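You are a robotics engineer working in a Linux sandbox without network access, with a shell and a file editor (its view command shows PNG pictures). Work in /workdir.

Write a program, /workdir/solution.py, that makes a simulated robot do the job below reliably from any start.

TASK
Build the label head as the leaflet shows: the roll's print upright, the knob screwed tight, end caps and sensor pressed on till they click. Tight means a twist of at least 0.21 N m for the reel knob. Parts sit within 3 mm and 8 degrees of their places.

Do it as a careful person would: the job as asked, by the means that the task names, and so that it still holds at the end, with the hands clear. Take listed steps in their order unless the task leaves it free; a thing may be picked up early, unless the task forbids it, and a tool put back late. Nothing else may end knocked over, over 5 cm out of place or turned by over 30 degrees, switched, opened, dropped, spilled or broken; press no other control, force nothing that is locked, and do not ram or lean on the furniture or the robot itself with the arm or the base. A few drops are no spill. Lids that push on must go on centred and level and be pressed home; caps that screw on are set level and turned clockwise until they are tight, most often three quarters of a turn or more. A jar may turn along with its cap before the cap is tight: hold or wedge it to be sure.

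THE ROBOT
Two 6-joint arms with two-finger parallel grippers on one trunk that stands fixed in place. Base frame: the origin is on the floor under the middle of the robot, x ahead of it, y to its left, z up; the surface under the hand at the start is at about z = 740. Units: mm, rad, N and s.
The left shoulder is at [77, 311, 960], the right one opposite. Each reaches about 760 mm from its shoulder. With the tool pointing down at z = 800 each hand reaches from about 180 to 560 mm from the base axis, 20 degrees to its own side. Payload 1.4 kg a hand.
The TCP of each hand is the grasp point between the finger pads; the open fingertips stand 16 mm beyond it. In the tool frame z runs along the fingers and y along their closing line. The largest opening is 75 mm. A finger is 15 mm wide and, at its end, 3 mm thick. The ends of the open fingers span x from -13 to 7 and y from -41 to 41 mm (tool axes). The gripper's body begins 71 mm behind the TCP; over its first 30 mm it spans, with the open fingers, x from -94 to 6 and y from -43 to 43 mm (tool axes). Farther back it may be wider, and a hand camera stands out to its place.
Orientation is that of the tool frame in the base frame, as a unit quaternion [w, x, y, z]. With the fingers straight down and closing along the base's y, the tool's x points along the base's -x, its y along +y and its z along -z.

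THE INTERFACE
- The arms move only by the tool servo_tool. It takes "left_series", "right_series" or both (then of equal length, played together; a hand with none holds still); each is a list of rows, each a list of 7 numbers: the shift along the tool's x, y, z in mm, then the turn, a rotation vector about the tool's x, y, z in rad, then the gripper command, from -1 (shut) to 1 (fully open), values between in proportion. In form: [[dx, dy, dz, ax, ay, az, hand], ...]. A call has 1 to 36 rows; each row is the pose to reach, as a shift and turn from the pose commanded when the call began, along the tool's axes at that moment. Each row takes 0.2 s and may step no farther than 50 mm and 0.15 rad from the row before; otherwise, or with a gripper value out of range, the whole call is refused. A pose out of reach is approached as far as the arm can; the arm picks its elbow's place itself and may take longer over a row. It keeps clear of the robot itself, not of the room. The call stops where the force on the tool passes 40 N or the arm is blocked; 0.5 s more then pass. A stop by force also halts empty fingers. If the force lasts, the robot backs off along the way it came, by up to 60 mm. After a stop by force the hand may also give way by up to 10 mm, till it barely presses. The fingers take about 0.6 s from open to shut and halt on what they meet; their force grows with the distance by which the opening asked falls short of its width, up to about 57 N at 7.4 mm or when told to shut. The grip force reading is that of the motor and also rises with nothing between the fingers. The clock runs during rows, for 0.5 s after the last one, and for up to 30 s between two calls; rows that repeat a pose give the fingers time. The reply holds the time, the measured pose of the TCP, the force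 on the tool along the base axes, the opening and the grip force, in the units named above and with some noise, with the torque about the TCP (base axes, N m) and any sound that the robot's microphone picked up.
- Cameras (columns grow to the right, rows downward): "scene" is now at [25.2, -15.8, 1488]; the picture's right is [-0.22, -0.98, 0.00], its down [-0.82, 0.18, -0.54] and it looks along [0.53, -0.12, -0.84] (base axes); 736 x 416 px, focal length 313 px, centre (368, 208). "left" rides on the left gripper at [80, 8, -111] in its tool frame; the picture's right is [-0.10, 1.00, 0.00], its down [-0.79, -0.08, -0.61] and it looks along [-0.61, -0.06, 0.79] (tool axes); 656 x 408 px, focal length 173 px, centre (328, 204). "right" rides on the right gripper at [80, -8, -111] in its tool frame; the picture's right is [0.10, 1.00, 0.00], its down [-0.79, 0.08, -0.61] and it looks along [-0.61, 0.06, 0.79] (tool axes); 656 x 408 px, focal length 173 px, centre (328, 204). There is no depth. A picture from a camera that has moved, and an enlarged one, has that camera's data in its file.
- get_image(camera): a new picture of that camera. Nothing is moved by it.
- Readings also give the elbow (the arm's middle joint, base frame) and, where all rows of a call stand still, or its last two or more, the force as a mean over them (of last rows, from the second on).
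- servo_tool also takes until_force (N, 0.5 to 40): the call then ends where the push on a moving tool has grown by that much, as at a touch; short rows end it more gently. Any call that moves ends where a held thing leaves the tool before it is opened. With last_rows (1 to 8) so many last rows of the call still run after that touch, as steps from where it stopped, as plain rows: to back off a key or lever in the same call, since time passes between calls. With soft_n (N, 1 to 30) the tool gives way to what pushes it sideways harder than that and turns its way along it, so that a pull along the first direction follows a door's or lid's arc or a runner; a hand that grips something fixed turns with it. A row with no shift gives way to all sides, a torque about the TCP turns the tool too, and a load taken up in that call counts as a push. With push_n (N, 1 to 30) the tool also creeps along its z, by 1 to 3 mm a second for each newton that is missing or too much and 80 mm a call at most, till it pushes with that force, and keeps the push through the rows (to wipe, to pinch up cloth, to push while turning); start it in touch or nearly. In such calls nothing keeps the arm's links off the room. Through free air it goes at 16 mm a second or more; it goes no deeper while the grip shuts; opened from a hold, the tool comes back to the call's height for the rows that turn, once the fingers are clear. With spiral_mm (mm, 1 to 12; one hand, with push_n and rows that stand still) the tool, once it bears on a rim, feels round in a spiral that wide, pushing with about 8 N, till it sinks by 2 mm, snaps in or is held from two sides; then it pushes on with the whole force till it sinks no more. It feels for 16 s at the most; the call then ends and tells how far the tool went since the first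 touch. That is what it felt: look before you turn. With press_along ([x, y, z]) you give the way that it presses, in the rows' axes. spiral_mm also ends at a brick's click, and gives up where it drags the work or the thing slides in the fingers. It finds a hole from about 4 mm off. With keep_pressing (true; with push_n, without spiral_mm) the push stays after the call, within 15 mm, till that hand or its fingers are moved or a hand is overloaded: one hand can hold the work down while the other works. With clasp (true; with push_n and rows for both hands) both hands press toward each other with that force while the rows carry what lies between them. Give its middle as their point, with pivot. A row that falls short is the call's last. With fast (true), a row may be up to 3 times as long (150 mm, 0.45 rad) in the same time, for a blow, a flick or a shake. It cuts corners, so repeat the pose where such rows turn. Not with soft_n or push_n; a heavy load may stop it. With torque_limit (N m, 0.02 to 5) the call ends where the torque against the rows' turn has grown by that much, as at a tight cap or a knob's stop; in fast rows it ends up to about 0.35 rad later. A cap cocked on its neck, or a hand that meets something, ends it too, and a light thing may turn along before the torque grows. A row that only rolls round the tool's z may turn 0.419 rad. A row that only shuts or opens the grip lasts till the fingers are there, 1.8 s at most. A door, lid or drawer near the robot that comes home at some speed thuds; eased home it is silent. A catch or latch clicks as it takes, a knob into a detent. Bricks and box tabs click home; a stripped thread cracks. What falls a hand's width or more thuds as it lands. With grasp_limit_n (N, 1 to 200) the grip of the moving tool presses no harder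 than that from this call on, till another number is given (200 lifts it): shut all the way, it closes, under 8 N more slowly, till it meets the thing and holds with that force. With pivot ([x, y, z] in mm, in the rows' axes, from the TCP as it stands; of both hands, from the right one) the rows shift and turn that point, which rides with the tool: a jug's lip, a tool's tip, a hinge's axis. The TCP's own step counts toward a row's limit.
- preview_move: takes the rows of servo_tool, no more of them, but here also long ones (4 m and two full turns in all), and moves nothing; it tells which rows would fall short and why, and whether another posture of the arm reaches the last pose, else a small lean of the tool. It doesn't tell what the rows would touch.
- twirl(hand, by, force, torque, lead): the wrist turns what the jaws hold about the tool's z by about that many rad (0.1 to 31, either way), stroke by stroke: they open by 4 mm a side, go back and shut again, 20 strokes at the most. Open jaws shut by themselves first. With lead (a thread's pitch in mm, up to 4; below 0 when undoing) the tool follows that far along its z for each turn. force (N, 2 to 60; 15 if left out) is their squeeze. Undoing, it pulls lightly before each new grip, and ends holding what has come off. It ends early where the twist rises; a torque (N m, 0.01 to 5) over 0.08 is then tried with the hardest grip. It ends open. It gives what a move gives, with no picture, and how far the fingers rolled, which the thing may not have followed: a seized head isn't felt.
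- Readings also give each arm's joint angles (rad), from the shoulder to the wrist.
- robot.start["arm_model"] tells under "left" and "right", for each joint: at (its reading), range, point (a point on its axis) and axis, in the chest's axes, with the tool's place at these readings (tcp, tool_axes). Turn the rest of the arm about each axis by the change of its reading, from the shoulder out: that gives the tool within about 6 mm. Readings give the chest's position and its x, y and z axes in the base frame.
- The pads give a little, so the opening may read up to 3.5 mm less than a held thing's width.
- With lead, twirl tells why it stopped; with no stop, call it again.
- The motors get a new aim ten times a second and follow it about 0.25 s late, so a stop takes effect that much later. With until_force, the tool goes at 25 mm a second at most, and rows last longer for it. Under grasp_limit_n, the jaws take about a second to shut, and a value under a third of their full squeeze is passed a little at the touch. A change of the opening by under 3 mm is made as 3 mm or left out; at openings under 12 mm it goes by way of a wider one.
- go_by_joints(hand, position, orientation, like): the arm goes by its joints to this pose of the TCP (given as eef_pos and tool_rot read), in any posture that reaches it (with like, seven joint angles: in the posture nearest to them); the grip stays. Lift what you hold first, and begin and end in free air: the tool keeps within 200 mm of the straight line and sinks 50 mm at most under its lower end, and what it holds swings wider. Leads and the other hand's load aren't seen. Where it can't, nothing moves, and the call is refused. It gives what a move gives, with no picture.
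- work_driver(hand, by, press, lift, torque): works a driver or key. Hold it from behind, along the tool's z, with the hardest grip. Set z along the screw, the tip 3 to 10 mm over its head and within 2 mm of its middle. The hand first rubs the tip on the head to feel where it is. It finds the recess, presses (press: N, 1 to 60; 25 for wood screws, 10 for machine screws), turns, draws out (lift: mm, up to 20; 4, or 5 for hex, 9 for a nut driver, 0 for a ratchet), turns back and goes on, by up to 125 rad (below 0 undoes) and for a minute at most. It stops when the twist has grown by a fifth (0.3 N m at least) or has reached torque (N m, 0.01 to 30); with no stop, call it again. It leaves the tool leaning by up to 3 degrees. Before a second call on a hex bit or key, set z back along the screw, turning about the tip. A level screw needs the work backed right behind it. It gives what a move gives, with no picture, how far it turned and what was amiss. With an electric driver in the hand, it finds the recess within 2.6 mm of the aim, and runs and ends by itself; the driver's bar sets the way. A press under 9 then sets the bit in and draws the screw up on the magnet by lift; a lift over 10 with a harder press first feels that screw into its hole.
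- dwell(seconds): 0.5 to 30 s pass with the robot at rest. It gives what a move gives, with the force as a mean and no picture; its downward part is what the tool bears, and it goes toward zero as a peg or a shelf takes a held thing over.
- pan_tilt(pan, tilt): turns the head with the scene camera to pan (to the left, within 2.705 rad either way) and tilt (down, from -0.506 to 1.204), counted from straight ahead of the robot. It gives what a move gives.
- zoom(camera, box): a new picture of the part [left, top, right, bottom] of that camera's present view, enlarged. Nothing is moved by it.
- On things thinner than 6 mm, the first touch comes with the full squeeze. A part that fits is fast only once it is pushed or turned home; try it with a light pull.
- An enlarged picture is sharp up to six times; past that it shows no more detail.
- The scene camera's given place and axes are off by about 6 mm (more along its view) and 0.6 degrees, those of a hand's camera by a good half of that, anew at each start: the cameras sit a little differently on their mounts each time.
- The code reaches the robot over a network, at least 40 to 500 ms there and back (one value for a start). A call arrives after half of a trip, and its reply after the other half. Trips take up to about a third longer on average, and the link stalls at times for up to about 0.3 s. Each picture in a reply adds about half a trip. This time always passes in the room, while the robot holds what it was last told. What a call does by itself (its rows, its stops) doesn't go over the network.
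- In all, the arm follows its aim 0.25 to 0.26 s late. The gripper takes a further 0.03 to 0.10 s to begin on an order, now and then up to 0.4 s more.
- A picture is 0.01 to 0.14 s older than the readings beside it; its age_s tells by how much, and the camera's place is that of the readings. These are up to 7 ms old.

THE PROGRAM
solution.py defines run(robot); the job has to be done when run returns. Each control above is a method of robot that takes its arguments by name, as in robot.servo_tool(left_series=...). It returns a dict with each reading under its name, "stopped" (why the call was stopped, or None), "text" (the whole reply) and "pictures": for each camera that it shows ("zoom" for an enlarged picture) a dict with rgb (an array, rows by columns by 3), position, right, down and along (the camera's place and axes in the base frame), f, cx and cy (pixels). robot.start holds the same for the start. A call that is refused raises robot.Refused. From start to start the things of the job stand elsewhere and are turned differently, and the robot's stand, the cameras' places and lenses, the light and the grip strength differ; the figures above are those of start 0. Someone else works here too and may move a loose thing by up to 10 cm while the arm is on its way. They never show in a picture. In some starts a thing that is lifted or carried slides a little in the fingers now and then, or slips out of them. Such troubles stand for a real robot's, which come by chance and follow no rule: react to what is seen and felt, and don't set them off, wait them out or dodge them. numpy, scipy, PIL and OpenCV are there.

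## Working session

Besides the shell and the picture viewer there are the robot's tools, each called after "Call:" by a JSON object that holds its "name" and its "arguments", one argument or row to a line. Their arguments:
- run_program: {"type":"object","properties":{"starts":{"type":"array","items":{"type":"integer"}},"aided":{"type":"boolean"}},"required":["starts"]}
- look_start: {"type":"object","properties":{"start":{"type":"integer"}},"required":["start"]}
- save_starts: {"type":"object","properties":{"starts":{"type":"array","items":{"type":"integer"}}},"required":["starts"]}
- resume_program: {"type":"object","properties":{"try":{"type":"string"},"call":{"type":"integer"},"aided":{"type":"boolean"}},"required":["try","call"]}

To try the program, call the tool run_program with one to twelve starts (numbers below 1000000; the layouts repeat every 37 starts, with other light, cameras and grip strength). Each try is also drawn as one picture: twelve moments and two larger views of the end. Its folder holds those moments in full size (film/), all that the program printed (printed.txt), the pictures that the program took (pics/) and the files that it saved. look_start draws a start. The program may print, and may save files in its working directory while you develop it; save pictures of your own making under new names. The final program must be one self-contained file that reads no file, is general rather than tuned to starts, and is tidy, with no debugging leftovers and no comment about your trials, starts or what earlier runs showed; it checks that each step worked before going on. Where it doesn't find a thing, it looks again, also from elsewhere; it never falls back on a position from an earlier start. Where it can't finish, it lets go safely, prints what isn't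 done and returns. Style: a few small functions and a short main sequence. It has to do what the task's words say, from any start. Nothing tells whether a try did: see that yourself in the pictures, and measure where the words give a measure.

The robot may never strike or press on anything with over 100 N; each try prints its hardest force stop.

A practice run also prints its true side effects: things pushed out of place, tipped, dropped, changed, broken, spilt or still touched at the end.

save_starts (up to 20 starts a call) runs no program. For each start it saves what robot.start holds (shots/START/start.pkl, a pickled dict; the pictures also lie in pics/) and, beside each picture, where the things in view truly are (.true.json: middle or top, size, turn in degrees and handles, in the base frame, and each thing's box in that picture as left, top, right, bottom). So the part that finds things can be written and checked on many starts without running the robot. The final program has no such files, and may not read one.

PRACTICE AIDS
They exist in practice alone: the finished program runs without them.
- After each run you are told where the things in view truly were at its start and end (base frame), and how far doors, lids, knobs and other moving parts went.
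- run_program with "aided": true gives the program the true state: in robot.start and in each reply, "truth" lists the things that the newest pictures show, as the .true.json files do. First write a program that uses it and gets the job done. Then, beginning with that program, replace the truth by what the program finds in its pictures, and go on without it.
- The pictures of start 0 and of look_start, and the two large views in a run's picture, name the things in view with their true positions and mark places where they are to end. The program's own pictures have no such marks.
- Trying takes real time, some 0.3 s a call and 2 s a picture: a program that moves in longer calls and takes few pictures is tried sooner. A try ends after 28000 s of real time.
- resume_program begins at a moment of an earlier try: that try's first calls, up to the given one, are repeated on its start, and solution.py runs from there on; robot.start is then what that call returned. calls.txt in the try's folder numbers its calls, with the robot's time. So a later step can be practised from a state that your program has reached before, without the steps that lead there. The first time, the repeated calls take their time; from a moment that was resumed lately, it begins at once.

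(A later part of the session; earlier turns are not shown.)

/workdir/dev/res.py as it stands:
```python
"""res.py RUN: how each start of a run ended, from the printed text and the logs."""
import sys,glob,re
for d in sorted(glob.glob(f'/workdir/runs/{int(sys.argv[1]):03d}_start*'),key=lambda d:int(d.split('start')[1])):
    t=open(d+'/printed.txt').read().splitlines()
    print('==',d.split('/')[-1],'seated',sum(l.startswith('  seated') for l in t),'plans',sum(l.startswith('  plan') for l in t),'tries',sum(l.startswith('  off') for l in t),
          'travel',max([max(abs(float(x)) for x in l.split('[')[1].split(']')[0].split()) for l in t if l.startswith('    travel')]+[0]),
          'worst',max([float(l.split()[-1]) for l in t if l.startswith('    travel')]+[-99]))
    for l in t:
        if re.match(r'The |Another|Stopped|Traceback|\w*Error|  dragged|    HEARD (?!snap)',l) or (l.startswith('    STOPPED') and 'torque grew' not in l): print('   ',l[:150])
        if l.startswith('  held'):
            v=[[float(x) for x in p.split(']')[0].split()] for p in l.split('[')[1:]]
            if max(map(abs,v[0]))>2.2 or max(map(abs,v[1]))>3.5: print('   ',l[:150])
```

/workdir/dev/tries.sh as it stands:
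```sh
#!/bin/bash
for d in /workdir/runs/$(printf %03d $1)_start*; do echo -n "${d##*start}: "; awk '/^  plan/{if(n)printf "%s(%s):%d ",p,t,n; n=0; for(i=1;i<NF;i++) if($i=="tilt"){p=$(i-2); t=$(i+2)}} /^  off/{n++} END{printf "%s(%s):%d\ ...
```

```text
................................................................................................................................................................................................................................................................................................................................................................................................................................................................................................................................................................................................................................................................................................................................................................................................................................................................................................................................................................................................................................................................................................................................................................................................................................................................................................................................................................................................................................................................................................................................................................................................................................................................................................................................................................................................................................................................................................................................................................................................................................................................................................................................................................................................................................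...................................................................................................................................................................................................................................................................................................................................................................

start 115: the program ran to its end; ended at 1110 s after 628 calls; force stops 0; side effects: none; picture: runs/041_start115/film.png
truly, at the start (base frame, mm): label head plate middle [456.0, 32.0, 786.0], turned 8.0 degrees; reel hub middle [302.0, 219.0, 762.0], turned -93.0 degrees; narrow label roll middle [271.0, 335.0, 760.0], turned 32.0 degrees; reel disc middle [407.0, 249.0, 747.0], turned 163.0 degrees; guide roller middle [481.0, -96.0, 761.0], turned -152.0 degrees; guide roller middle [417.0, 355.0, 761.0], turned -91.0 degrees; drive roller middle [310.0, -278.0, 761.0], turned 56.0 degrees; card core middle [385.0, -214.0, 761.0], turned 30.0 degrees; peel block middle [293.0, -177.0, 761.0], turned 141.0 degrees; reel knob middle [497.0, 170.0, 748.0], turned -131.0 degrees; end cap middle [418.0, -144.0, 747.0], turned -154.0 degrees; end cap middle [375.0, -333.0, 747.0], turned -42.0 degrees; gap sensor middle [547.0, -424.0, 749.0], turned 141.0 degrees
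truly, at the end (base frame, mm): label head plate middle [455.0, 32.0, 786.0], turned 8.0 degrees; reel hub middle [364.0, 40.0, 781.0], turned 11.0 degrees; narrow label roll middle [364.0, 40.0, 782.0], turned 6.0 degrees; reel disc middle [363.0, 40.0, 811.0], turned 94.0 degrees; guide roller middle [438.0, 70.0, 780.0], turned 149.0 degrees; guide roller middle [432.0, -16.0, 780.0], turned 122.0 degrees; drive roller middle [496.0, 63.0, 780.0], turned -82.0 degrees; card core middle [556.0, 82.0, 780.0], turned 19.0 degrees; peel block middle [561.0, 1.0, 777.0], turned -172.0 degrees; reel knob middle [363.0, 39.0, 827.0], turned -164.0 degrees; end cap middle [432.0, -17.0, 808.0], turned -26.0 degrees; end cap middle [438.0, 70.0, 808.0], turned 23.0 degrees; gap sensor middle [491.0, -9.0, 780.0], turned 8.0 degrees
......................................................................................................................................................................................................................................................................................................................................................................................................................................................................................................................................................................................................................................................................................................................................................................................................................................................................................................................................................................................................................................................................................................................................................................................................................................................................................................................................................................................................................................................................................................................................................................................................................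.............................................................................................................................................................................................................................................................................................................................................................................................................................................................................................................................................................................................................................................................................................................................................................................................................................................................................................................................................................................

start 118: the program ran to its end; ended at 748 s after 463 calls; force stops 0; side effects: none; picture: runs/041_start118/film.png
truly, at the start (base frame, mm): label head plate middle [431.0, -76.0, 786.0], turned -9.0 degrees; reel hub middle [573.0, 357.0, 762.0], turned 137.0 degrees; narrow label roll middle [365.0, 409.0, 760.0], turned 127.0 degrees; reel disc middle [423.0, 216.0, 747.0], turned 136.0 degrees; guide roller middle [632.0, 146.0, 761.0], turned -180.0 degrees; guide roller middle [419.0, 111.0, 761.0], turned 24.0 degrees; drive roller middle [415.0, -320.0, 761.0], turned 141.0 degrees; card core middle [523.0, -253.0, 761.0], turned -133.0 degrees; peel block middle [473.0, -378.0, 761.0], turned 102.0 degrees; reel knob middle [529.0, 197.0, 748.0], turned 109.0 degrees; end cap middle [337.0, -216.0,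 747.0], turned -107.0 degrees; end cap middle [636.0, -274.0, 747.0], turned 39.0 degrees; gap sensor middle [666.0, -193.0, 749.0], turned -66.0 degrees
truly, at the end (base frame, mm): label head plate middle [431.0, -76.0, 786.0], turned -9.0 degrees; reel hub middle [346.0, -42.0, 781.0], turned 104.0 degrees; narrow label roll middle [347.0, -42.0, 782.0], turned 87.0 degrees; reel disc middle [346.0, -42.0, 811.0], turned 50.0 degrees; guide roller middle [426.0, -35.0, 780.0], turned 111.0 degrees; guide roller middle [394.0, -115.0, 780.0], turned -105.0 degrees; drive roller middle [479.0, -59.0, 780.0], turned 80.0 degrees; card core middle [541.0, -58.0, 780.0], turned -51.0 degrees; peel block middle [522.0, -136.0, 777.0], turned 171.0 degrees; reel knob middle [345.0, -42.0, 827.0], turned 166.0 degrees; end cap middle [426.0, -35.0, 808.0], turned -110.0 degrees; end cap middle [394.0, -116.0, 808.0], turned 20.0 degrees; gap sensor middle [453.0, -126.0, 780.0], turned 170.0 degrees
......................................................................................................................................................................................................................................................................................................................................................................................................................................................................................................................................................................................................................................................................................................................................................................................................................................................................................................................................................................................................................................................................................................................................................................................................................................................................................................................................................................................................................................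.............................................................................................................................................................................................................................................................................................................................................................................................................................................................................................................................................................................................................................................................................................................................................................................................................................................................................................................................................................................................................................................................................................................................................................

start 122: the program ran to its end; ended at 1257 s after 676 calls; force stops 0; side effects: none; picture: runs/041_start122/film.png
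truly, at the start (base frame, mm): label head plate middle [489.0, -83.0, 786.0], turned -162.0 degrees; reel hub middle [511.0, 302.0, 762.0], turned 13.0 degrees; narrow label roll middle [377.0, 316.0, 760.0], turned 170.0 degrees; reel disc middle [529.0, 133.0, 747.0], turned 116.0 degrees; guide roller middle [435.0, 79.0, 761.0], turned 14.0 degrees; guide roller middle [610.0, 81.0, 761.0], turned 140.0 degrees; drive roller middle [293.0, -121.0, 761.0], turned -56.0 degrees; card core middle [712.0, -248.0, 761.0], turned -7.0 degrees; peel block middle [399.0, -352.0, 761.0], turned 153.0 degrees; reel knob middle [640.0, 152.0, 748.0], turned -54.0 degrees; end cap middle [540.0, -312.0, 747.0], turned -36.0 degrees; end cap middle [464.0, -495.0, 747.0], turned -64.0 degrees; gap sensor middle [356.0, -285.0, 749.0], turned -15.0 degrees
truly, at the end (base frame, mm): label head plate middle [489.0, -83.0, 786.0], turned -162.0 degrees; reel hub middle [581.0, -75.0, 781.0], turned 33.0 degrees; narrow label roll middle [581.0, -74.0, 782.0], turned 36.0 degrees; reel disc middle [580.0, -74.0, 811.0], turned 45.0 degrees; guide roller middle [504.0, -31.0, 780.0], turned 8.0 degrees; guide roller middle [512.0, -117.0, 780.0], turned 152.0 degrees; drive roller middle [454.0, -120.0, 780.0], turned -163.0 degrees; card core middle [399.0, -149.0, 780.0], turned -90.0 degrees; peel block middle [381.0, -70.0, 777.0], turned -162.0 degrees; reel knob middle [581.0, -75.0, 827.0], turned -93.0 degrees; end cap middle [504.0, -31.0, 808.0], turned -116.0 degrees; end cap middle [513.0, -117.0, 808.0], turned 59.0 degrees; gap sensor middle [447.0, -49.0, 780.0], turned -163.0 degrees
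................................................................................................................................................................................................................................................................................................................................................................................................................................................................................................................................................................................................................................................................................................................................................................................................................................................................................................................................................................................................................................................................................................................................................................................................................................................................................................................................................................................................................................................................................................................................................................................................................................................................................................................................................................................................................................................................................................................................................................................................................................................................................................................................................................................................................................................................................................................................................................................................................................................................................................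...................................................................................................

start 126: the program ran to its end; ended at 1018 s after 571 calls; force stops 0; side effects: none; picture: runs/041_start126/film.png
truly, at the start (base frame, mm): label head plate middle [478.0, -113.0, 786.0], turned -102.0 degrees; reel hub middle [370.0, 107.0, 762.0], turned 23.0 degrees; narrow label roll middle [377.0, 329.0, 760.0], turned -9.0 degrees; reel disc middle [515.0, 183.0, 747.0], turned 140.0 degrees; guide roller middle [659.0, 131.0, 761.0], turned -148.0 degrees; guide roller middle [620.0, -73.0, 761.0], turned 26.0 degrees; drive roller middle [345.0, -490.0, 761.0], turned 49.0 degrees; card core middle [408.0, -328.0, 761.0], turned -170.0 degrees; peel block middle [341.0, -405.0, 761.0], turned -79.0 degrees; reel knob middle [380.0, 244.0, 748.0], turned 115.0 degrees; end cap middle [634.0, -167.0, 747.0], turned 144.0 degrees; end cap middle [631.0, -253.0, 747.0], turned -162.0 degrees; gap sensor middle [639.0, -345.0, 749.0], turned 174.0 degrees
truly, at the end (base frame, mm): label head plate middle [479.0, -114.0, 786.0], turned -103.0 degrees; reel hub middle [518.0, -30.0, 781.0], turned -60.0 degrees; narrow label roll middle [518.0, -30.0, 782.0], turned -5.0 degrees; reel disc middle [518.0, -30.0, 811.0], turned 16.0 degrees; guide roller middle [441.0, -75.0, 780.0], turned 158.0 degrees; guide roller middle [520.0, -111.0, 780.0], turned 41.0 degrees; drive roller middle [493.0, -163.0, 780.0], turned 77.0 degrees; card core middle [490.0, -226.0, 780.0], turned 73.0 degrees; peel block middle [413.0, -201.0, 777.0], turned 77.0 degrees; reel knob middle [518.0, -30.0, 827.0], turned -54.0 degrees; end cap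 middle [520.0, -111.0, 808.0], turned 49.0 degrees; end cap middle [441.0, -74.0, 808.0], turned 148.0 degrees; gap sensor middle [428.0, -133.0, 780.0], turned -104.0 degrees
...............................................................................................................................................................................................................................................................................................................................................................................................................................................................................................................................................................................................................................................................................................................................................................................................................................................................................................................................................................................................................................................................................................................................................................................................................................................................................................................................................................................................................................................................................................................................................................................................................................................................................................................................................................................................................................................................................................................................................................................................................................................................................................................................................................................................................................................................................................................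....................................................................................................................................................................................................................................................................................

start 128: the program ran to its end; ended at 985 s after 567 calls; force stops 0; side effects: none; picture: runs/041_start128/film.png
truly, at the start (base frame, mm): label head plate middle [428.0, 239.0, 786.0], turned -90.0 degrees; reel hub middle [488.0, 593.0, 762.0], turned -27.0 degrees; narrow label roll middle [361.0, 523.0, 760.0], turned -48.0 degrees; reel disc middle [642.0, 371.0, 747.0], turned -84.0 degrees; guide roller middle [632.0, 211.0, 761.0], turned -97.0 degrees; guide roller middle [767.0, 372.0, 761.0], turned -30.0 degrees; drive roller middle [376.0, -173.0, 761.0], turned 107.0 degrees; card core middle [633.0, 44.0, 761.0], turned -144.0 degrees; peel block middle [432.0, -67.0, 761.0], turned -176.0 degrees; reel knob middle [315.0, 172.0, 748.0], turned 86.0 degrees; end cap middle [595.0, 162.0, 747.0], turned -92.0 degrees; end cap middle [535.0, -140.0, 747.0], turned 22.0 degrees; gap sensor middle [359.0, -270.0, 749.0], turned 149.0 degrees
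truly, at the end (base frame, mm): label head plate middle [427.0, 239.0, 786.0], turned -89.0 degrees; reel hub middle [445.0, 329.0, 781.0], turned -46.0 degrees; narrow label roll middle [445.0, 329.0, 782.0], turned 107.0 degrees; reel disc middle [446.0, 329.0, 811.0], turned 173.0 degrees; guide roller middle [382.0, 269.0, 780.0], turned -140.0 degrees; guide roller middle [467.0, 252.0, 780.0], turned -109.0 degrees; drive roller middle [453.0, 195.0, 780.0], turned 91.0 degrees; card core middle [465.0, 134.0, 780.0], turned -161.0 degrees; peel block middle [384.0, 138.0, 777.0], turned 91.0 degrees; reel knob middle [446.0, 330.0, 827.0], turned -25.0 degrees; end cap middle [382.0, 269.0, 808.0], turned 75.0 degrees; end cap middle [467.0, 252.0, 808.0], turned -59.0 degrees; gap sensor middle [382.0, 209.0, 780.0], turned 91.0 degrees
...................................................................................................................................................................................................................................................................................................................................................................................................................................................................................................................................................................................................................................................................................................................................................................................................................................................................................................................................................................................................................................................................................................................................................................................................................................................................................................................................................................................................................................................................................................................................................................................................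................................................................................................................................................................................................................................................................................................................................................................................................................................................................................................................................................................................................................................................................................................................................................................................................................................................................................................................................................................................................

start 129: the program ran to its end; ended at 1107 s after 630 calls; force stops 0; side effects: none; picture: runs/041_start129/film.png
truly, at the start (base frame, mm): label head plate middle [480.0, -50.0, 786.0], turned -90.0 degrees; reel hub middle [643.0, 49.0, 762.0], turned 110.0 degrees; narrow label roll middle [367.0, 302.0, 760.0], turned 59.0 degrees; reel disc middle [479.0, 365.0, 747.0], turned 21.0 degrees; guide roller middle [656.0, -55.0, 761.0], turned 78.0 degrees; guide roller middle [555.0, 227.0, 761.0], turned 21.0 degrees; drive roller middle [383.0, -242.0, 761.0], turned -17.0 degrees; card core middle [303.0, -449.0, 761.0], turned -163.0 degrees; peel block middle [320.0, -63.0, 761.0], turned 165.0 degrees; reel knob middle [398.0, 163.0, 748.0], turned 146.0 degrees; end cap middle [343.0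, -155.0, 747.0], turned -56.0 degrees; end cap middle [464.0, -230.0, 747.0], turned -140.0 degrees; gap sensor middle [618.0, -200.0, 749.0], turned 67.0 degrees
truly, at the end (base frame, mm): label head plate middle [480.0, -50.0, 786.0], turned -90.0 degrees; reel hub middle [500.0, 40.0, 781.0], turned 51.0 degrees; narrow label roll middle [500.0, 40.0, 782.0], turned 109.0 degrees; reel disc middle [500.0, 39.0, 811.0], turned -96.0 degrees; guide roller middle [520.0, -38.0, 780.0], turned 65.0 degrees; guide roller middle [435.0, -20.0, 780.0], turned -9.0 degrees; drive roller middle [505.0, -95.0, 780.0], turned 0.0 degrees; card core middle [516.0, -156.0, 780.0], turned -29.0 degrees; peel block middle [435.0, -151.0, 777.0], turned -90.0 degrees; reel knob middle [500.0, 40.0, 827.0], turned -18.0 degrees; end cap middle [435.0, -20.0, 808.0], turned -79.0 degrees; end cap middle [520.0, -38.0, 808.0], turned -154.0 degrees; gap sensor middle [435.0, -80.0, 780.0], turned -91.0 degrees
....................................................................................................................................................................................................................................................................................................................................................................................................................................................................................................................................................................................................................................................................................................................................................................................................................................................................................................................................................................................................................................................................................................................................................................................................................................................................................................................................................................................................................................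...............................................................................................................................................................................................................................................................................................................................................................................................................................................................................................................................................................................................................................................................................................................................................................................................................................................................................................................................................................................................................................................................................................................................................................

start 130: the program ran to its end; ended at 1203 s after 639 calls; force stops 0; side effects: none; picture: runs/041_start130/film.png
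truly, at the start (base frame, mm): label head plate middle [480.0, -150.0, 786.0], turned -90.0 degrees; reel hub middle [704.0, 180.0, 762.0], turned -33.0 degrees; narrow label roll middle [386.0, 41.0, 760.0], turned 80.0 degrees; reel disc middle [556.0, 72.0, 747.0], turned 20.0 degrees; guide roller middle [548.0, 169.0, 761.0], turned -25.0 degrees; guide roller middle [478.0, 22.0, 761.0], turned 101.0 degrees; drive roller middle [495.0, -353.0, 761.0], turned 157.0 degrees; card core middle [343.0, -268.0, 761.0], turned -131.0 degrees; peel block middle [341.0, -412.0, 761.0], turned 49.0 degrees; reel knob middle [348.0, -96.0, 748.0], turned 158.0 degrees; end cap middle [442.0, -347.0, 747.0], turned 18.0 degrees; gap sensor middle [541.0, -613.0, 749.0], turned -41.0 degrees
truly, at the end (base frame, mm): label head plate middle [480.0, -150.0, 786.0], turned -90.0 degrees; reel hub middle [501.0, -60.0, 781.0], turned -133.0 degrees; narrow label roll middle [501.0, -61.0, 782.0], turned 30.0 degrees; reel disc middle [500.0, -60.0, 811.0], turned -51.0 degrees; guide roller middle [435.0, -119.0, 780.0], turned -139.0 degrees; guide roller middle [521.0, -137.0, 780.0], turned -37.0 degrees; drive roller middle [505.0, -195.0, 780.0], turned -90.0 degrees; card core middle [516.0, -256.0, 780.0], turned 126.0 degrees; peel block middle [435.0, -250.0, 777.0], turned -90.0 degrees; reel knob middle [501.0, -60.0, 827.0], turned 48.0 degrees; end cap middle [435.0, -119.0, 808.0], turned -125.0 degrees; end cap middle [520.0, -138.0, 808.0], turned -35.0 degrees; gap sensor middle [435.0, -179.0, 780.0], turned 89.0 degrees
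................................................................................................................................................................................................................................................................................................................................................................................................................................................................................................................................................................................................................................................................................................................................................................................................................................................................................................................................................................................................................................................................................................................................................................................................................................................................................................................................................................................................................................................................................................................................................................................................................................................................................................................................................................................................................................................................................................................................................................................................................................................................................................................................................................................................................................................................................................................................................................................................................................................................................................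...................................................................................................

start 132: the program ran to its end; ended at 995 s after 642 calls; force stops 0; side effects: none; picture: runs/041_start132/film.png
truly, at the start (base frame, mm): label head plate middle [584.0, -54.0, 786.0], turned -88.0 degrees; reel hub middle [372.0, 204.0, 762.0], turned 179.0 degrees; narrow label roll middle [438.0, 82.0, 760.0], turned 4.0 degrees; reel disc middle [495.0, 349.0, 747.0], turned 164.0 degrees; guide roller middle [576.0, 253.0, 761.0], turned -110.0 degrees; guide roller middle [692.0, 214.0, 761.0], turned 132.0 degrees; drive roller middle [526.0, -262.0, 761.0], turned 176.0 degrees; card core middle [557.0, -376.0, 761.0], turned 119.0 degrees; peel block middle [371.0, -13.0, 761.0], turned -73.0 degrees; reel knob middle [551.0, 127.0, 748.0], turned 180.0 degrees; end cap middle [406.0, -313.0, 747.0], turned 173.0 degrees; end cap middle [611.0, -385.0, 747.0], turned 107.0 degrees; gap sensor middle [623.0, -282.0, 749.0], turned -110.0 degrees
truly, at the end (base frame, mm): label head plate middle [583.0, -53.0, 786.0], turned -87.0 degrees; reel hub middle [600.0, 38.0, 781.0], turned 144.0 degrees; narrow label roll middle [600.0, 37.0, 782.0], turned -67.0 degrees; reel disc middle [599.0, 37.0, 811.0], turned 62.0 degrees; guide roller middle [537.0, -25.0, 780.0], turned 160.0 degrees; guide roller middle [622.0, -39.0, 780.0], turned 114.0 degrees; drive roller middle [610.0, -97.0, 780.0], turned -177.0 degrees; card core middle [624.0, -157.0, 780.0], turned -140.0 degrees; peel block middle [543.0, -155.0, 777.0], turned 93.0 degrees; reel knob middle [599.0, 38.0, 827.0], turned 99.0 degrees; end cap middle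 [537.0, -25.0, 808.0], turned -123.0 degrees; end cap middle [623.0, -39.0, 808.0], turned 88.0 degrees; gap sensor middle [540.0, -85.0, 780.0], turned -88.0 degrees
........................................................................................................................................................................................................................................................................................................................................................................................................................................................................................................................................................................................................................................................................................................................................................................................................................................................................................................................................................................................................................................................................................................................................................................................................................................................................................................................................................................................................................................................................................................................................................................................................................................................................................................................................................................................................................................................................................................................................................................................................................................................................................................................................................................................................................................................................................................................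...........................................................................................................................................................................................................................................................................

start 133: the program ran to its end; ended at 883 s after 517 calls; force stops 0; side effects: none; picture: runs/041_start133/film.png
truly, at the start (base frame, mm): label head plate middle [469.0, -107.0, 786.0], turned 17.0 degrees; reel hub middle [347.0, 332.0, 762.0], turned 63.0 degrees; narrow label roll middle [579.0, 282.0, 760.0], turned 111.0 degrees; reel disc middle [547.0, 92.0, 747.0], turned 34.0 degrees; guide roller middle [276.0, -111.0, 761.0], turned 145.0 degrees; guide roller middle [427.0, 50.0, 761.0], turned 21.0 degrees; drive roller middle [410.0, -292.0, 761.0], turned 30.0 degrees; card core middle [441.0, -474.0, 761.0], turned 95.0 degrees; peel block middle [261.0, -323.0, 761.0], turned 40.0 degrees; reel knob middle [365.0, 147.0, 748.0], turned -28.0 degrees; end cap middle [283.0, -229.0, 747.0], turned 18.0 degrees; end cap middle [471.0, -362.0, 747.0], turned 58.0 degrees; gap sensor middle [574.0, -357.0, 749.0], turned 21.0 degrees; label head leaflet middle [752.0, -132.0, 873.0], turned -90.0 degrees
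truly, at the end (base frame, mm): label head plate middle [469.0, -107.0, 786.0], turned 17.0 degrees; reel hub middle [377.0, -114.0, 781.0], turned -110.0 degrees; narrow label roll middle [378.0, -114.0, 782.0], turned -36.0 degrees; reel disc middle [377.0, -114.0, 811.0], turned 4.0 degrees; guide roller middle [454.0, -159.0, 780.0], turned 62.0 degrees; guide roller middle [446.0, -73.0, 780.0], turned -57.0 degrees; drive roller middle [505.0, -70.0, 780.0], turned 17.0 degrees; card core middle [560.0, -41.0, 780.0], turned -148.0 degrees; peel block middle [577.0, -122.0, 777.0], turned 17.0 degrees; reel knob middle [377.0, -114.0, 827.0], turned -171.0 degrees; end cap middle [453.0, -159.0, 808.0], turned 109.0 degrees; end cap middle [446.0, -72.0, 808.0], turned 52.0 degrees; gap sensor middle [511.0, -141.0, 780.0], turned -164.0 degrees
............................................................................................................................................................................................................................................................................................................................................................................................................................................................................................................................................................................................................................................................................................................................................................................................................................................................................................................................................................................................................................................................................................................................................................................................................................................................................................................................................................................................................................................................................................................................................................................................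.......................................................................................................................................................................................................................................................................................................................................................................................................................................................................................................................................................................................................................................................................................................................................................................................................................................................................................................................................................................................................
```

```bash
cd /workdir; python dev/res.py 41 | uniq -c; dev/tries.sh 41; grep -h "on pin\|  turn" runs/041_start*/printed.txt | awk '{print}' | grep "on pin"
```

```text
      1 == 041_start111 seated 12 plans 15 tries 21 travel 5.4 worst -0.5
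      1       held peel block [-0.29 -0.16  1.44] [-0.05 -4.08  0.47] 0.8 0.96 0.96
      1       held gap sensor [ 1.51  0.21 -3.11] [ 0.21 -3.42 -0.12] 0.8 0.75 0.73
      1 == 041_start112 seated 12 plans 16 tries 13 travel 8.0 worst -0.3
      1       held front end cap [-2.58  0.62  1.42] [ 0.11  0.16 -0.04] 1.5 0.89 0.89
      1 == 041_start113 seated 12 plans 16 tries 16 travel 5.5 worst -0.9
      1     Another try (reel disc): it is no longer where it was.
      1       held gap sensor [1.37 0.06 2.44] [-0.14  6.13  0.11] 2.4 0.85 0.85
      1 == 041_start115 seated 12 plans 16 tries 24 travel 7.1 worst -0.2
      1     Another try (gap sensor): it is no longer where it was.
      1       held gap sensor [ 2.16 -0.1  -2.31] [0.35 0.14 0.07] 0.6 0.91 0.91
      1 == 041_start118 seated 12 plans 13 tries 12 travel 5.3 worst 1.3
      1       held reel knob [-2.82  1.65  0.84] [ 1.02  0.06 -0.01] 2.6 0.93 0.93
      1       held gap sensor [ 0.4  -0.14  2.65] [-0.12  4.7   0.12] 1.7 0.83 0.83
      1 == 041_start122 seated 12 plans 17 tries 17 travel 10.7 worst 0.9
      1       held reel knob [ 0.04  2.45 -0.42] [ 0.1   0.27 -0.05] 2.4 0.98 0.98
      1       held back guide roller [-1.44  2.24  0.27] [ 1.03 -0.46 -0.74] 2.6 0.8 0.8
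      1 == 041_start126 seated 12 plans 14 tries 14 travel 8.7 worst 1.2
      1       held gap sensor [ 1.84 -0.01  2.73] [0.32 6.52 0.31] 2.7 0.82 0.82
      1 == 041_start128 seated 12 plans 15 tries 20 travel 9.6 worst -0.4
      1       held gap sensor [ 1.45  0.3  -3.19] [-0.47 -0.12 -0.04] 0.5 0.75 0.74
      1       held gap sensor [ 1.55  0.17 -2.48] [-0.01 -0.01 -0.07] 0.0 0.76 0.76
      1 == 041_start129 seated 12 plans 16 tries 21 travel 5.4 worst -0.0
      1       held reel hub [-2.24  0.78 -0.39] [ 0.08 -0.47 -0.06] 2.2 0.83 0.83
      1       held reel disc [-2.37  0.91  0.38] [-0.1  -0.3   0.04] 2.0 0.88 0.88
      1       held reel disc [-1.27 -0.22  2.39] [ 0.06 -0.74 -0.02] 0.2 0.83 0.83
      1       held reel knob [-2.64  0.65  1.19] [-0.43 -0.96  0.2 ] 1.7 0.93 0.97
      1       held front guide roller [-2.23  0.63  0.7 ] [ 0.52 -0.05  0.11] 1.6 0.87 0.87
      2     Another try (gap sensor): it lies otherwise than it seemed.
      1       held gap sensor [ 1.37  0.69 -3.18] [ 0.27 -5.17 -0.23] 1.2 0.84 0.89
      1 == 041_start130 seated 12 plans 18 tries 23 travel 5.7 worst -1.0
      1       held back guide roller [-0.66  0.96 -2.74] [ 0.47  1.82 -0.16] 2.5 0.69 0.69
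      1     Another try (peel block): it does not go on.
      2     Another try (gap sensor): it lies otherwise than it seemed.
      1 == 041_start132 seated 12 plans 16 tries 14 travel 6.1 worst -0.4
      1     Another try (reel hub): it is no longer where it was.
      1 == 041_start133 seated 12 plans 15 tries 13 travel 5.0 worst -0.4
111: hub(30):1 roll(30):1 disc(30):1 knob(36):1 roller(18):1 roller(0):2 cap(30):3 cap(30):3 core(36):1 roller(12):1 block(0):4 sensor(12):2
112: hub(36):1 roll(24):1 disc(24):1 knob(24):2 roller(36):1 roller(-12):1 cap(36):1 cap(-6):1 core(36):1 roller(42):1 block(24):1 sensor(30):1
113: hub(0):1 roll(24):1 disc(0):4 knob(-12):1 roller(0):1 roller(30):2 cap(-6):1 cap(-6):1 core(-6):1 roller(0):1 block(-6):1 sensor(12):1
115: hub(0):1 roll(0):1 disc(0):1 knob(0):1 roller(18):1 roller(0):4 cap(18):2 cap(0):2 core(36):1 roller(12):1 block(42):1 sensor(18):8
118: hub(18):1 roll(0):1 disc(0):1 knob(0):1 roller(36):1 roller(24):1 cap(0):1 cap(30):1 core(24):1 roller(12):1 block(12):1 sensor(6):1
122: hub(30):1 roll(30):2 disc(42):3 knob(36):1 roller(36):1 roller(18):1 cap(0):2 cap(18):1 core(0):1 roller(0):1 block(0):1 sensor(12):2
126: hub(24):1 roll(30):1 disc(30):1 knob(36):1 roller(36):1 roller(36):1 cap(36):3 cap(30):1 core(0):1 roller(6):1 block(0):1 sensor(12):1
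128: hub(-6):4 roll(0):3 disc(30):1 knob(0):1 roller(0):1 roller(24):1 cap(0):1 cap(-12):4 core(36):1 roller(24):1 block(18):1 sensor(6):1
129: hub(42):7 roll(18):2 disc(18):1 knob(24):1 roller(42):1 roller(-12):1 cap(24):1 cap(0):2 core(0):1 roller(12):2 block(0):1 sensor(12):1
130: hub(-6):1 roll(-6):1 disc(30):1 knob(12):1 roller(18):1 roller(30):1 cap(0):1 cap(0):1 core(0):1 roller(0):1 block(0):10 block(0):1 sensor(12):2
132: hub(36):1 roll(36):1 disc(36):1 knob(42):1 roller(42):1 roller(30):1 cap(42):1 cap(24):1 core(30):1 roller(36):1 block(-6):1 sensor(18):3
133: hub(24):2 roll(24):1 disc(18):1 knob(-12):1 roller(0):1 roller(0):1 cap(0):1 cap(-6):1 core(30):1 roller(18):1 block(24):1 sensor(12):1
```

```bash
cd /workdir && for s in 129 130; do echo == $s; grep -n "plan gap\|turn gap\|loose gap\|Another\|seek gap\|plan peel\|plan drag" runs/041_start$s/printed.txt | cut -c1-170; done; echo; awk '/plan peel/{f=1} f' runs/041_start130/printed.txt | grep "plan\|  off\|bear\|held\|loose\|Another\|miss" | head -60 | cut -c1-150
```

```text
== 129
9:  seek gap sensor [ 612. -190.  760.] 0.81 [ 599. -183.  749.] 0.0
557:  plan peel block right tilt 0 0 h 18 cost 0.0 0.0 from [322. -58. 739.] to [ 437. -143.  756.]
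587:  plan gap sensor right tilt 42 42 h 24 cost 17.3 46.1 from [ 599. -183.  749.] to [ 500. -308.  749.]
589:  turn gap sensor 0.8 0.58
590:  loose gap sensor [ 1.  -0.2  1.5] 1.2 0.8
594:  turn gap sensor 0.85 0.61
595:  loose gap sensor [-0.5  1.8 -0.6] 0.1 0.85
608:  plan gap sensor right tilt 48 -42 h 22 cost 15.8 16.3 from [ 504. -308.  749.] to [ 396. -272.  740.]
610:  turn gap sensor 0.85 0.71
611:  loose gap sensor [-1.7 -0.   0.4] 0.3 0.85
616:  turn gap sensor 0.74 0.81
617:  loose gap sensor [ 0.2  0.2 -0.3] 179.8 0.81
619:Another try (gap sensor): it lies otherwise than it seemed.
622:  plan gap sensor right tilt 0 0 h 24 cost 0.1 46.3 from [ 479. -348.  749.] to [ 388. -420.  749.]
624:  turn gap sensor 0.67 0.93
625:  loose gap sensor [ 0.  -0.4  1.1] 179.3 0.93
627:Another try (gap sensor): it lies otherwise than it seemed.
630:  plan gap sensor right tilt -38 51 h 22 cost 17.3 16.3 from [ 503. -308.  750.] to [332.   0. 740.]
632:  turn gap sensor 0.98 0.7
633:  loose gap sensor [ 1.  -0.8 -2.8] 0.2 0.98
636:  turn gap sensor 0.95 0.59
637:  loose gap sensor [ 0.4 -0.5  0.4] 0.2 0.95
649:  plan gap sensor right tilt 12 12 h 22 cost 2.3 0.0 from [336.   3. 740.] to [436. -73. 756.]
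651:  turn gap sensor 0.78 0.68
652:  loose gap sensor [1.3 1.9 3.1] 0.4 0.78
656:  turn gap sensor 0.89 0.82
657:  loose gap sensor [ 1.6 -0.  -1.5] 0.5 0.89
== 130
9:  seek gap sensor [ 534. -600.  760.] 0.86 [ 558. -590.  749.] -0.0
456:  plan peel block right tilt 0 0 h 18 cost 0.0 0.0 from [ 343. -406.  741.] to [ 437. -243.  756.]
573:Another try (peel block): it does not go on.
582:  plan peel block right tilt 0 0 h 18 cost 0.4 0.0 from [325. -16. 740.] to [ 438. -244.  756.]
615:  plan gap sensor right tilt 30 30 h 24 cost 7.1 46.1 from [ 558. -590.  749.] to [412.  96. 749.]
617:  turn gap sensor 0.85 0.51
618:  loose gap sensor [ 1.5 -2.5  2.6] 0.7 0.85
622:  turn gap sensor 0.96 0.54
623:  loose gap sensor [-1.   1.8  1. ] 0.5 0.96
635:  plan gap sensor right tilt 48 -42 h 22 cost 15.8 16.3 from [412.  96. 749.] to [ 336. -228.  740.]
637:  turn gap sensor 0.88 0.73
638:  loose gap sensor [-2.3  1.3  4.1] 0.4 0.88
641:  turn gap sensor 0.67 0.78
642:  loose gap sensor [-0.2  0.3  0.4] 179.6 0.78
644:Another try (gap sensor): it lies otherwise than it seemed.
647:  plan gap sensor left tilt -41 48 h 22 cost 15.6 16.3 from [386.  57. 753.] to [340.  -8. 740.]
649:  turn gap sensor 0.73 0.98
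650:  loose gap sensor [-5.9 -4.5 -3.9] 179.7 0.98
652:Another try (gap sensor): it lies otherwise than it seemed.
655:  plan gap sensor left tilt -34 57 h 22 cost 17.8 16.3 from [403.  93. 750.] to [340.  -8. 740.]
657:  turn gap sensor 0.85 0.7
658:  loose gap sensor [ 5.3  2.4 -1.2] 0.3 0.85
663:  turn gap sensor 0.91 0.69
664:  loose gap sensor [1.4 0.2 0.4] 0.4 0.91
676:  plan gap sensor right tilt 12 12 h 22 cost 2.3 0.0 from [343. -10. 740.] to [ 438. -174.  756.]
678:  turn gap sensor 0.77 0.67
679:  loose gap sensor [-1.5  6.   4.3] 0.4 0.77
682:  turn gap sensor 0.88 0.75
683:  loose gap sensor [ 0.1  0.2 -0.2] 0.3 0.88

  plan peel block right tilt 0 0 h 18 cost 0.0 0.0 from [ 343. -406.  741.] to [ 437. -243.  756.]
  loose peel block [-2.1 -1.7  0.6] 0.6 0.96
    snap 95 loose call 407
  loose peel block [-0.1  0.2  0.3] 0.3 0.95
    snap 96 loose call 410
  held peel block [ 0.04  0.57 -0.03] [-0.05 -0.17 -0.12] 0.6 0.94 0.94
    snap 97 held call 412
  held peel block [0.   0.08 0.02] [-0.03 -0.09  0.05] 0.1 0.95 0.95
    snap 98 held call 416
  held peel block [-0.03  0.01  0.08] [-0.01  0.02  0.03] 0.0 0.97 0.97
    snap 100 held call 419
  off (0, 0) [-1.05 -0.54  0.24] [-0.23 -0.01 -0.18] 1.29
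  bear 19.5 3.0 [ 1.35 -1.65 22.29] [-0.35  0.    0.27] [-0.6  0.3  2. ] False
  held peel block [-0.04 -0.04  0.06] [0.05 0.   0.2 ] 0.0 0.97 0.97
    snap 102 held call 429
  off (0, 0) [ 2.11  0.88 -1.45] [0.2  0.03 0.39] 1.3
  bear 19.5 3.0 [ 0.77 -1.72 22.72] [-0.47 -0.24 -0.24] [-0.5 -0.5  1.3] False
  held peel block [-0.01  0.01  0.  ] [ 0.02  0.   -0.04] 0.0 0.95 0.95
    snap 104 held call 437
  off (1.5, 0) [-2.05 -1.09 -0.33] [-0.05  0.05 -0.24] 1.3
  bear 19.5 3.0 [ 1.38 -0.91 21.99] [-0.26 -0.27 -0.07] [-0.2  0.9  2.2] False
  held peel block [-0.05  0.05  0.08] [-0.09 -0.01 -0.03] 0.0 0.98 0.97
    snap 106 held call 447
  off (-1.5, 0) [ 1.37 -0.22  0.76] [-0.02  0.03  0.27] 1.29
  bear 19.5 3.0 [ 0.6  -2.06 22.26] [-0.79 -0.33 -0.13] [0.9 0.5 2.4] False
  held peel block [ 0.02  0.01 -0.11] [-0.03 -0.07  0.  ] 0.1 0.97 0.97
    snap 108 held call 454
  off (0, 1.2) [-2.87 -0.58 -1.4 ] [ 0.03  0.07 -0.34] 1.29
  bear 19.5 3.0 [ 1.86 -1.1  21.98] [-0.34 -0.13 -0.29] [-1.9 -0.5  2. ] False
  held peel block [ 0.03 -0.04  0.04] [0.07 0.08 0.01] 0.1 0.95 0.95
    snap 110 held call 462
  off (0, -1.2) [ 1.24 -0.47  2.34] [-0.26  0.07  0.17] 1.3
  bear 19.5 3.0 [ 0.3  -2.02 22.37] [-0.34 -0.12  0.38] [1.5 0.7 3.8] False
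  held peel block [-0.06  0.02  0.08] [-0.03 -0.02  0.06] 0.0 0.97 0.97
    snap 112 held call 471
  off (3, 0) [-2.32  0.58 -2.63] [ 0.45  0.22 -0.29] 1.3
  bear 19.5 3.0 [ 0.66 -0.92 22.22] [-0.31 -0.21 -0.32] [-1.3 -0.4  2.4] False
  held peel block [-0.04  0.02  0.06] [-0.03  0.   -0.02] 0.0 0.96 0.95
    snap 114 held call 478
  off (-3, 0) [ 2.06 -0.33  0.11] [0.25 0.11 0.17] 1.3
  bear 19.5 3.0 [-0.07 -1.34 22.17] [-0.25 -0.54 -0.08] [-1.   0.1  3.4] False
  held peel block [-0.04 -0.01  0.06] [0.   0.   0.01] 0.0 0.97 0.97
    snap 116 held call 488
  off (4.5, 0) [-1.88 -1.46  1.01] [-0.14  0.08 -0.14] 1.3
  bear 19.5 3.0 [ 0.72 -1.83 22.08] [-0.53 -0.08 -0.18] [ 0.2 -0.4  3.8] False
  held peel block [-0.03 -0.03  0.05] [-0.    0.01  0.11] 0.0 0.99 0.96
    snap 118 held call 495
  off (-4.5, 0) [2.11 0.31 0.13] [-0.05  0.17  0.16] 1.29
  bear 19.5 3.0 [ 0.59 -0.51 22.07] [-0.56 -0.25 -0.1 ] [-1.2 -0.7  3. ] False
Another try (peel block): it does not go on.
  held peel block [-0.13 -0.13  0.13] [ 0.34 -0.02  0.03] 0.1 0.93 0.92
    snap 120 held call 502
  plan peel block right tilt 0 0 h 18 cost 0.4 0.0 from [325. -16. 740.] to [ 438. -244.  756.]
  loose peel block [-0.5 -0.1  2.4] 0.3 0.99
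    snap 121 loose call 514
  loose peel block [-0.6 -0.1  0.7] 0.3 0.96
    snap 122 loose call 518
  held peel block [-0.97  0.45  0.04] [ 0.07 -0.07 -0.37] 0.9 0.91 0.91
    snap 123 held call 520
  held peel block [-0.28  0.17  0.43] [-0.34 -0.08  0.03] 0.1 0.97 0.97
```

```bash
cd /workdir && grep -n "miss right\|miss left" runs/041_start130/printed.txt | cut -c1-150; awk 'NR>=582 && NR<=615' runs/041_start130/printed.txt | cut -c1-150; awk 'NR>=456 && NR<=500' runs/041_start130/printed.txt | cut -c1-150; cat dev/sn2.py | head -30
```

```text
107:  miss right [ 0.86 -0.47  0.  ] [ 0.29 -0.16  0.  ]
141:  miss right [ 1.47 -1.31  0.  ] [ 0.58 -0.45  0.  ]
176:  miss left [0.33 0.16 0.  ] [0.11 0.05 0.  ]
209:  miss right [0.95 0.4  0.  ] [ 0.66 -0.28  0.  ]
272:  miss right [-0.45 -1.08  0.  ] [ 0.47 -0.41  0.  ]
306:  miss left [1.41 0.35 0.  ] [0.44 0.13 0.  ]
340:  miss right [ 0.83 -1.11  0.  ] [ 0.52 -0.51  0.  ]
375:  miss right [ 0.36 -1.41  0.  ] [ 0.5  -0.62  0.  ]
408:  miss right [ 0.17 -1.68  0.  ] [ 0.47 -0.74  0.  ]
449:  miss right [0.72 0.96 0.  ] [ 0.49 -0.57  0.  ]
608:  miss right [ 0.46 -1.61  0.  ] [ 0.49 -0.66  0.  ]
709:  miss right [-0.64  0.77  0.  ] [ 0.39 -0.54  0.  ]
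  plan peel block right tilt 0 0 h 18 cost 0.4 0.0 from [325. -16. 740.] to [ 438. -244.  756.]
    travel [ 1.1 -1.1  3.2] 389 229 800 -3.3
  loose peel block [-0.5 -0.1  2.4] 0.3 0.99
    snap 121 loose call 514
    settle [0.54 0.47 2.24] [-0.09 -0.44  0.16] [-0.3  0.2 -0.3]
    settle [-0.47 -0.63  0.5 ] [ 0.25 -0.09  0.16] [-0.4 -0.4  0.2]
  loose peel block [-0.6 -0.1  0.7] 0.3 0.96
    snap 122 loose call 518
  grip 17.8 17.4
  held peel block [-0.97  0.45  0.04] [ 0.07 -0.07 -0.37] 0.9 0.91 0.91
    snap 123 held call 520
    travel [0.8 0.6 2.9] 381 385 855 -2.0
  held peel block [-0.28  0.17  0.43] [-0.34 -0.08  0.03] 0.1 0.97 0.97
    snap 124 held call 524
  plate [ 0.33 -2.14 -1.66] [-0.52  0.05 -0.16] 0.91
    snap 125 wide call 524
    settle [0.1  0.47 1.1 ] [-0.12 -0.02 -0.11] [-0.3 -0.3 -1.8]
  held peel block [-0.27  0.09  0.37] [-0.13 -0.02 -0.07] 0.1 0.96 0.97
    snap 126 held call 527
  plate [-0.41  0.3  -1.55] [-0.45  0.08  0.1 ] 0.93
    snap 127 wide call 527
  off (0, 0) [-0.49  0.69  0.67] [ 0.46  0.02 -0.03] 1.22
    settle [-0.87  0.21 -0.92] [0.21 0.2  0.08] [-2.8  0.5  0.5]
    settle [-0.87  0.31 -1.01] [0.29 0.12 0.08] [ 0.2  0.7 -1.5]
    settle [ 0.24  0.2  -0.72] [ 0.05  0.04 -0.08] [ 0.   0.2 -1.5]
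  bear 19.5 3.0 [ 0.1  -1.06 15.05] [-0.05  0.04 -0.4 ] [-0.2  0.9 -0.6] False
  miss right [ 0.46 -1.61  0.  ] [ 0.49 -0.66  0.  ]
  bear -1.0 0 [-0.95  0.82  1.37] [ 0.03  0.12 -0.24] [ 0.  -0.3  0.8] False
  bear -1.0 3.0 [0.6  0.39 0.96] [ 0.2  -0.03 -0.08] [-0.3  1.   4.1] False
  plate [ 0.14  0.04 -1.24] [-0.12  0.14  0.01] 0.93
    snap 128 wide call 538
  seated peel block [0.44 0.33 1.16] [-0.25 -0.21  0.24] 0.98
    snap 129 seated call 538
  plan gap sensor right tilt 30 30 h 24 cost 7.1 46.1 from [ 558. -590.  749.] to [412.  96. 749.]
  plan peel block right tilt 0 0 h 18 cost 0.0 0.0 from [ 343. -406.  741.] to [ 437. -243.  756.]
    travel [2.3 0.5 2.2] 303 461 825 -3.3
  loose peel block [-2.1 -1.7  0.6] 0.6 0.96
    snap 95 loose call 407
    settle [-0.27 -0.3  -0.24] [-0.05  0.01  0.06] [-0.5  0.2  1. ]
  loose peel block [-0.1  0.2  0.3] 0.3 0.95
    snap 96 loose call 410
  grip 17.8 17.4
  held peel block [ 0.04  0.57 -0.03] [-0.05 -0.17 -0.12] 0.6 0.94 0.94
    snap 97 held call 412
    travel [ 0.1 -0.7  1.8] 382 296 800 -2.0
  held peel block [0.   0.08 0.02] [-0.03 -0.09  0.05] 0.1 0.95 0.95
    snap 98 held call 416
  plate [-0.67 -0.7  -0.19] [-0.09  0.07  0.15] 0.88
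    snap 99 wide call 416
    settle [ 0.24 -0.74  0.35] [ 0.22 -0.12  0.12] [ 0.3 -0.4  0.1]
  held peel block [-0.03  0.01  0.08] [-0.01  0.02  0.03] 0.0 0.97 0.97
    snap 100 held call 419
  plate [-0.52  0.14 -0.31] [-0.06  0.13  0.06] 0.9
    snap 101 wide call 419
  off (0, 0) [-1.05 -0.54  0.24] [-0.23 -0.01 -0.18] 1.29
    settle [-1.03 -1.   -1.2 ] [-0.06 -0.07  0.05] [-1.7  1.1 -0.5]
    settle [-1.11 -0.21 -1.18] [-0.22 -0.07  0.05] [-0.8 -0.7 -1.1]
    settle [-1.11 -0.11 -1.18] [-0.22 -0.07  0.05] [-1.1 -0.3 -0.3]
  bear 19.5 3.0 [ 1.35 -1.65 22.29] [-0.35  0.    0.27] [-0.6  0.3  2. ] False
    settle [-0.06  1.35 -1.15] [-0.29  0.34 -0.28] [-0.2 -0.6 -0.3]
    settle [ 0.82  1.55 -1.4 ] [ 0.03  0.01 -0.27] [ 0.7  0.2 -0.7]
    settle [-0.7   0.67 -1.09] [-0.14  0.01 -0.27] [ 1.   0.3 -0.7]
  held peel block [-0.04 -0.04  0.06] [0.05 0.   0.2 ] 0.0 0.97 0.97
    snap 102 held call 429
  plate [ 1.18 -2.27 -0.46] [-0.14  0.05 -0.35] 0.85
    snap 103 wide call 429
  off (0, 0) [ 2.11  0.88 -1.45] [0.2  0.03 0.39] 1.3
    settle [-1.26  0.33 -0.81] [-0.34 -0.07 -0.09] [ 0.   0.  -0.8]
    settle [-1.26  0.33 -0.82] [-0.25  0.01 -0.09] [-0.1  0.1 -0.9]
    settle [1.24 0.44 0.33] [ 0.15 -0.08  0.07] [ 0.3  0.2 -1.1]
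  bear 19.5 3.0 [ 0.77 -1.72 22.72] [-0.47 -0.24 -0.24] [-0.5 -0.5  1.3] False
    settle [ 0.73 -0.58  0.45] [0.07 0.01 0.07] [ 0.1  0.2 -0.1]
  held peel block [-0.01  0.01  0.  ] [ 0.02  0.   -0.04] 0.0 0.95 0.95
    snap 104 held call 437
  plate [-0.53  1.54  0.05] [-0.1   0.06  0.19] 0.89
    snap 105 wide call 437
  off (1.5, 0) [-2.05 -1.09 -0.33] [-0.05  0.05 -0.24] 1.3
    settle [ 0.7  -1.02 -0.2 ] [0.1  0.05 0.23] [-1.3 -0.3 -0.8]
    settle [ 0.6  -1.12 -0.2 ] [ 0.01 -0.03  0.07] [-0.4 -0.3  0.6]
import sys,glob,cv2
sys.path.insert(0,'/workdir/dev')
from lg import *
ims=[]
for a in sys.argv[1:]:
    r,s,k=a.split(':'); ims.append(cv2.imread(glob.glob(f'/workdir/runs/{int(r):03d}_start{s}/snap_{int(k):03d}_*')[0])[...,::-1])
sheet(ims,3 if len(ims)>4 else 2,'a',0.75 if len(ims)>4 else 1)
```

```bash
cd /workdir && python dev/sn2.py 41:130:100 41:130:104 41:130:126 41:130:129
```

```text
(no output)
```

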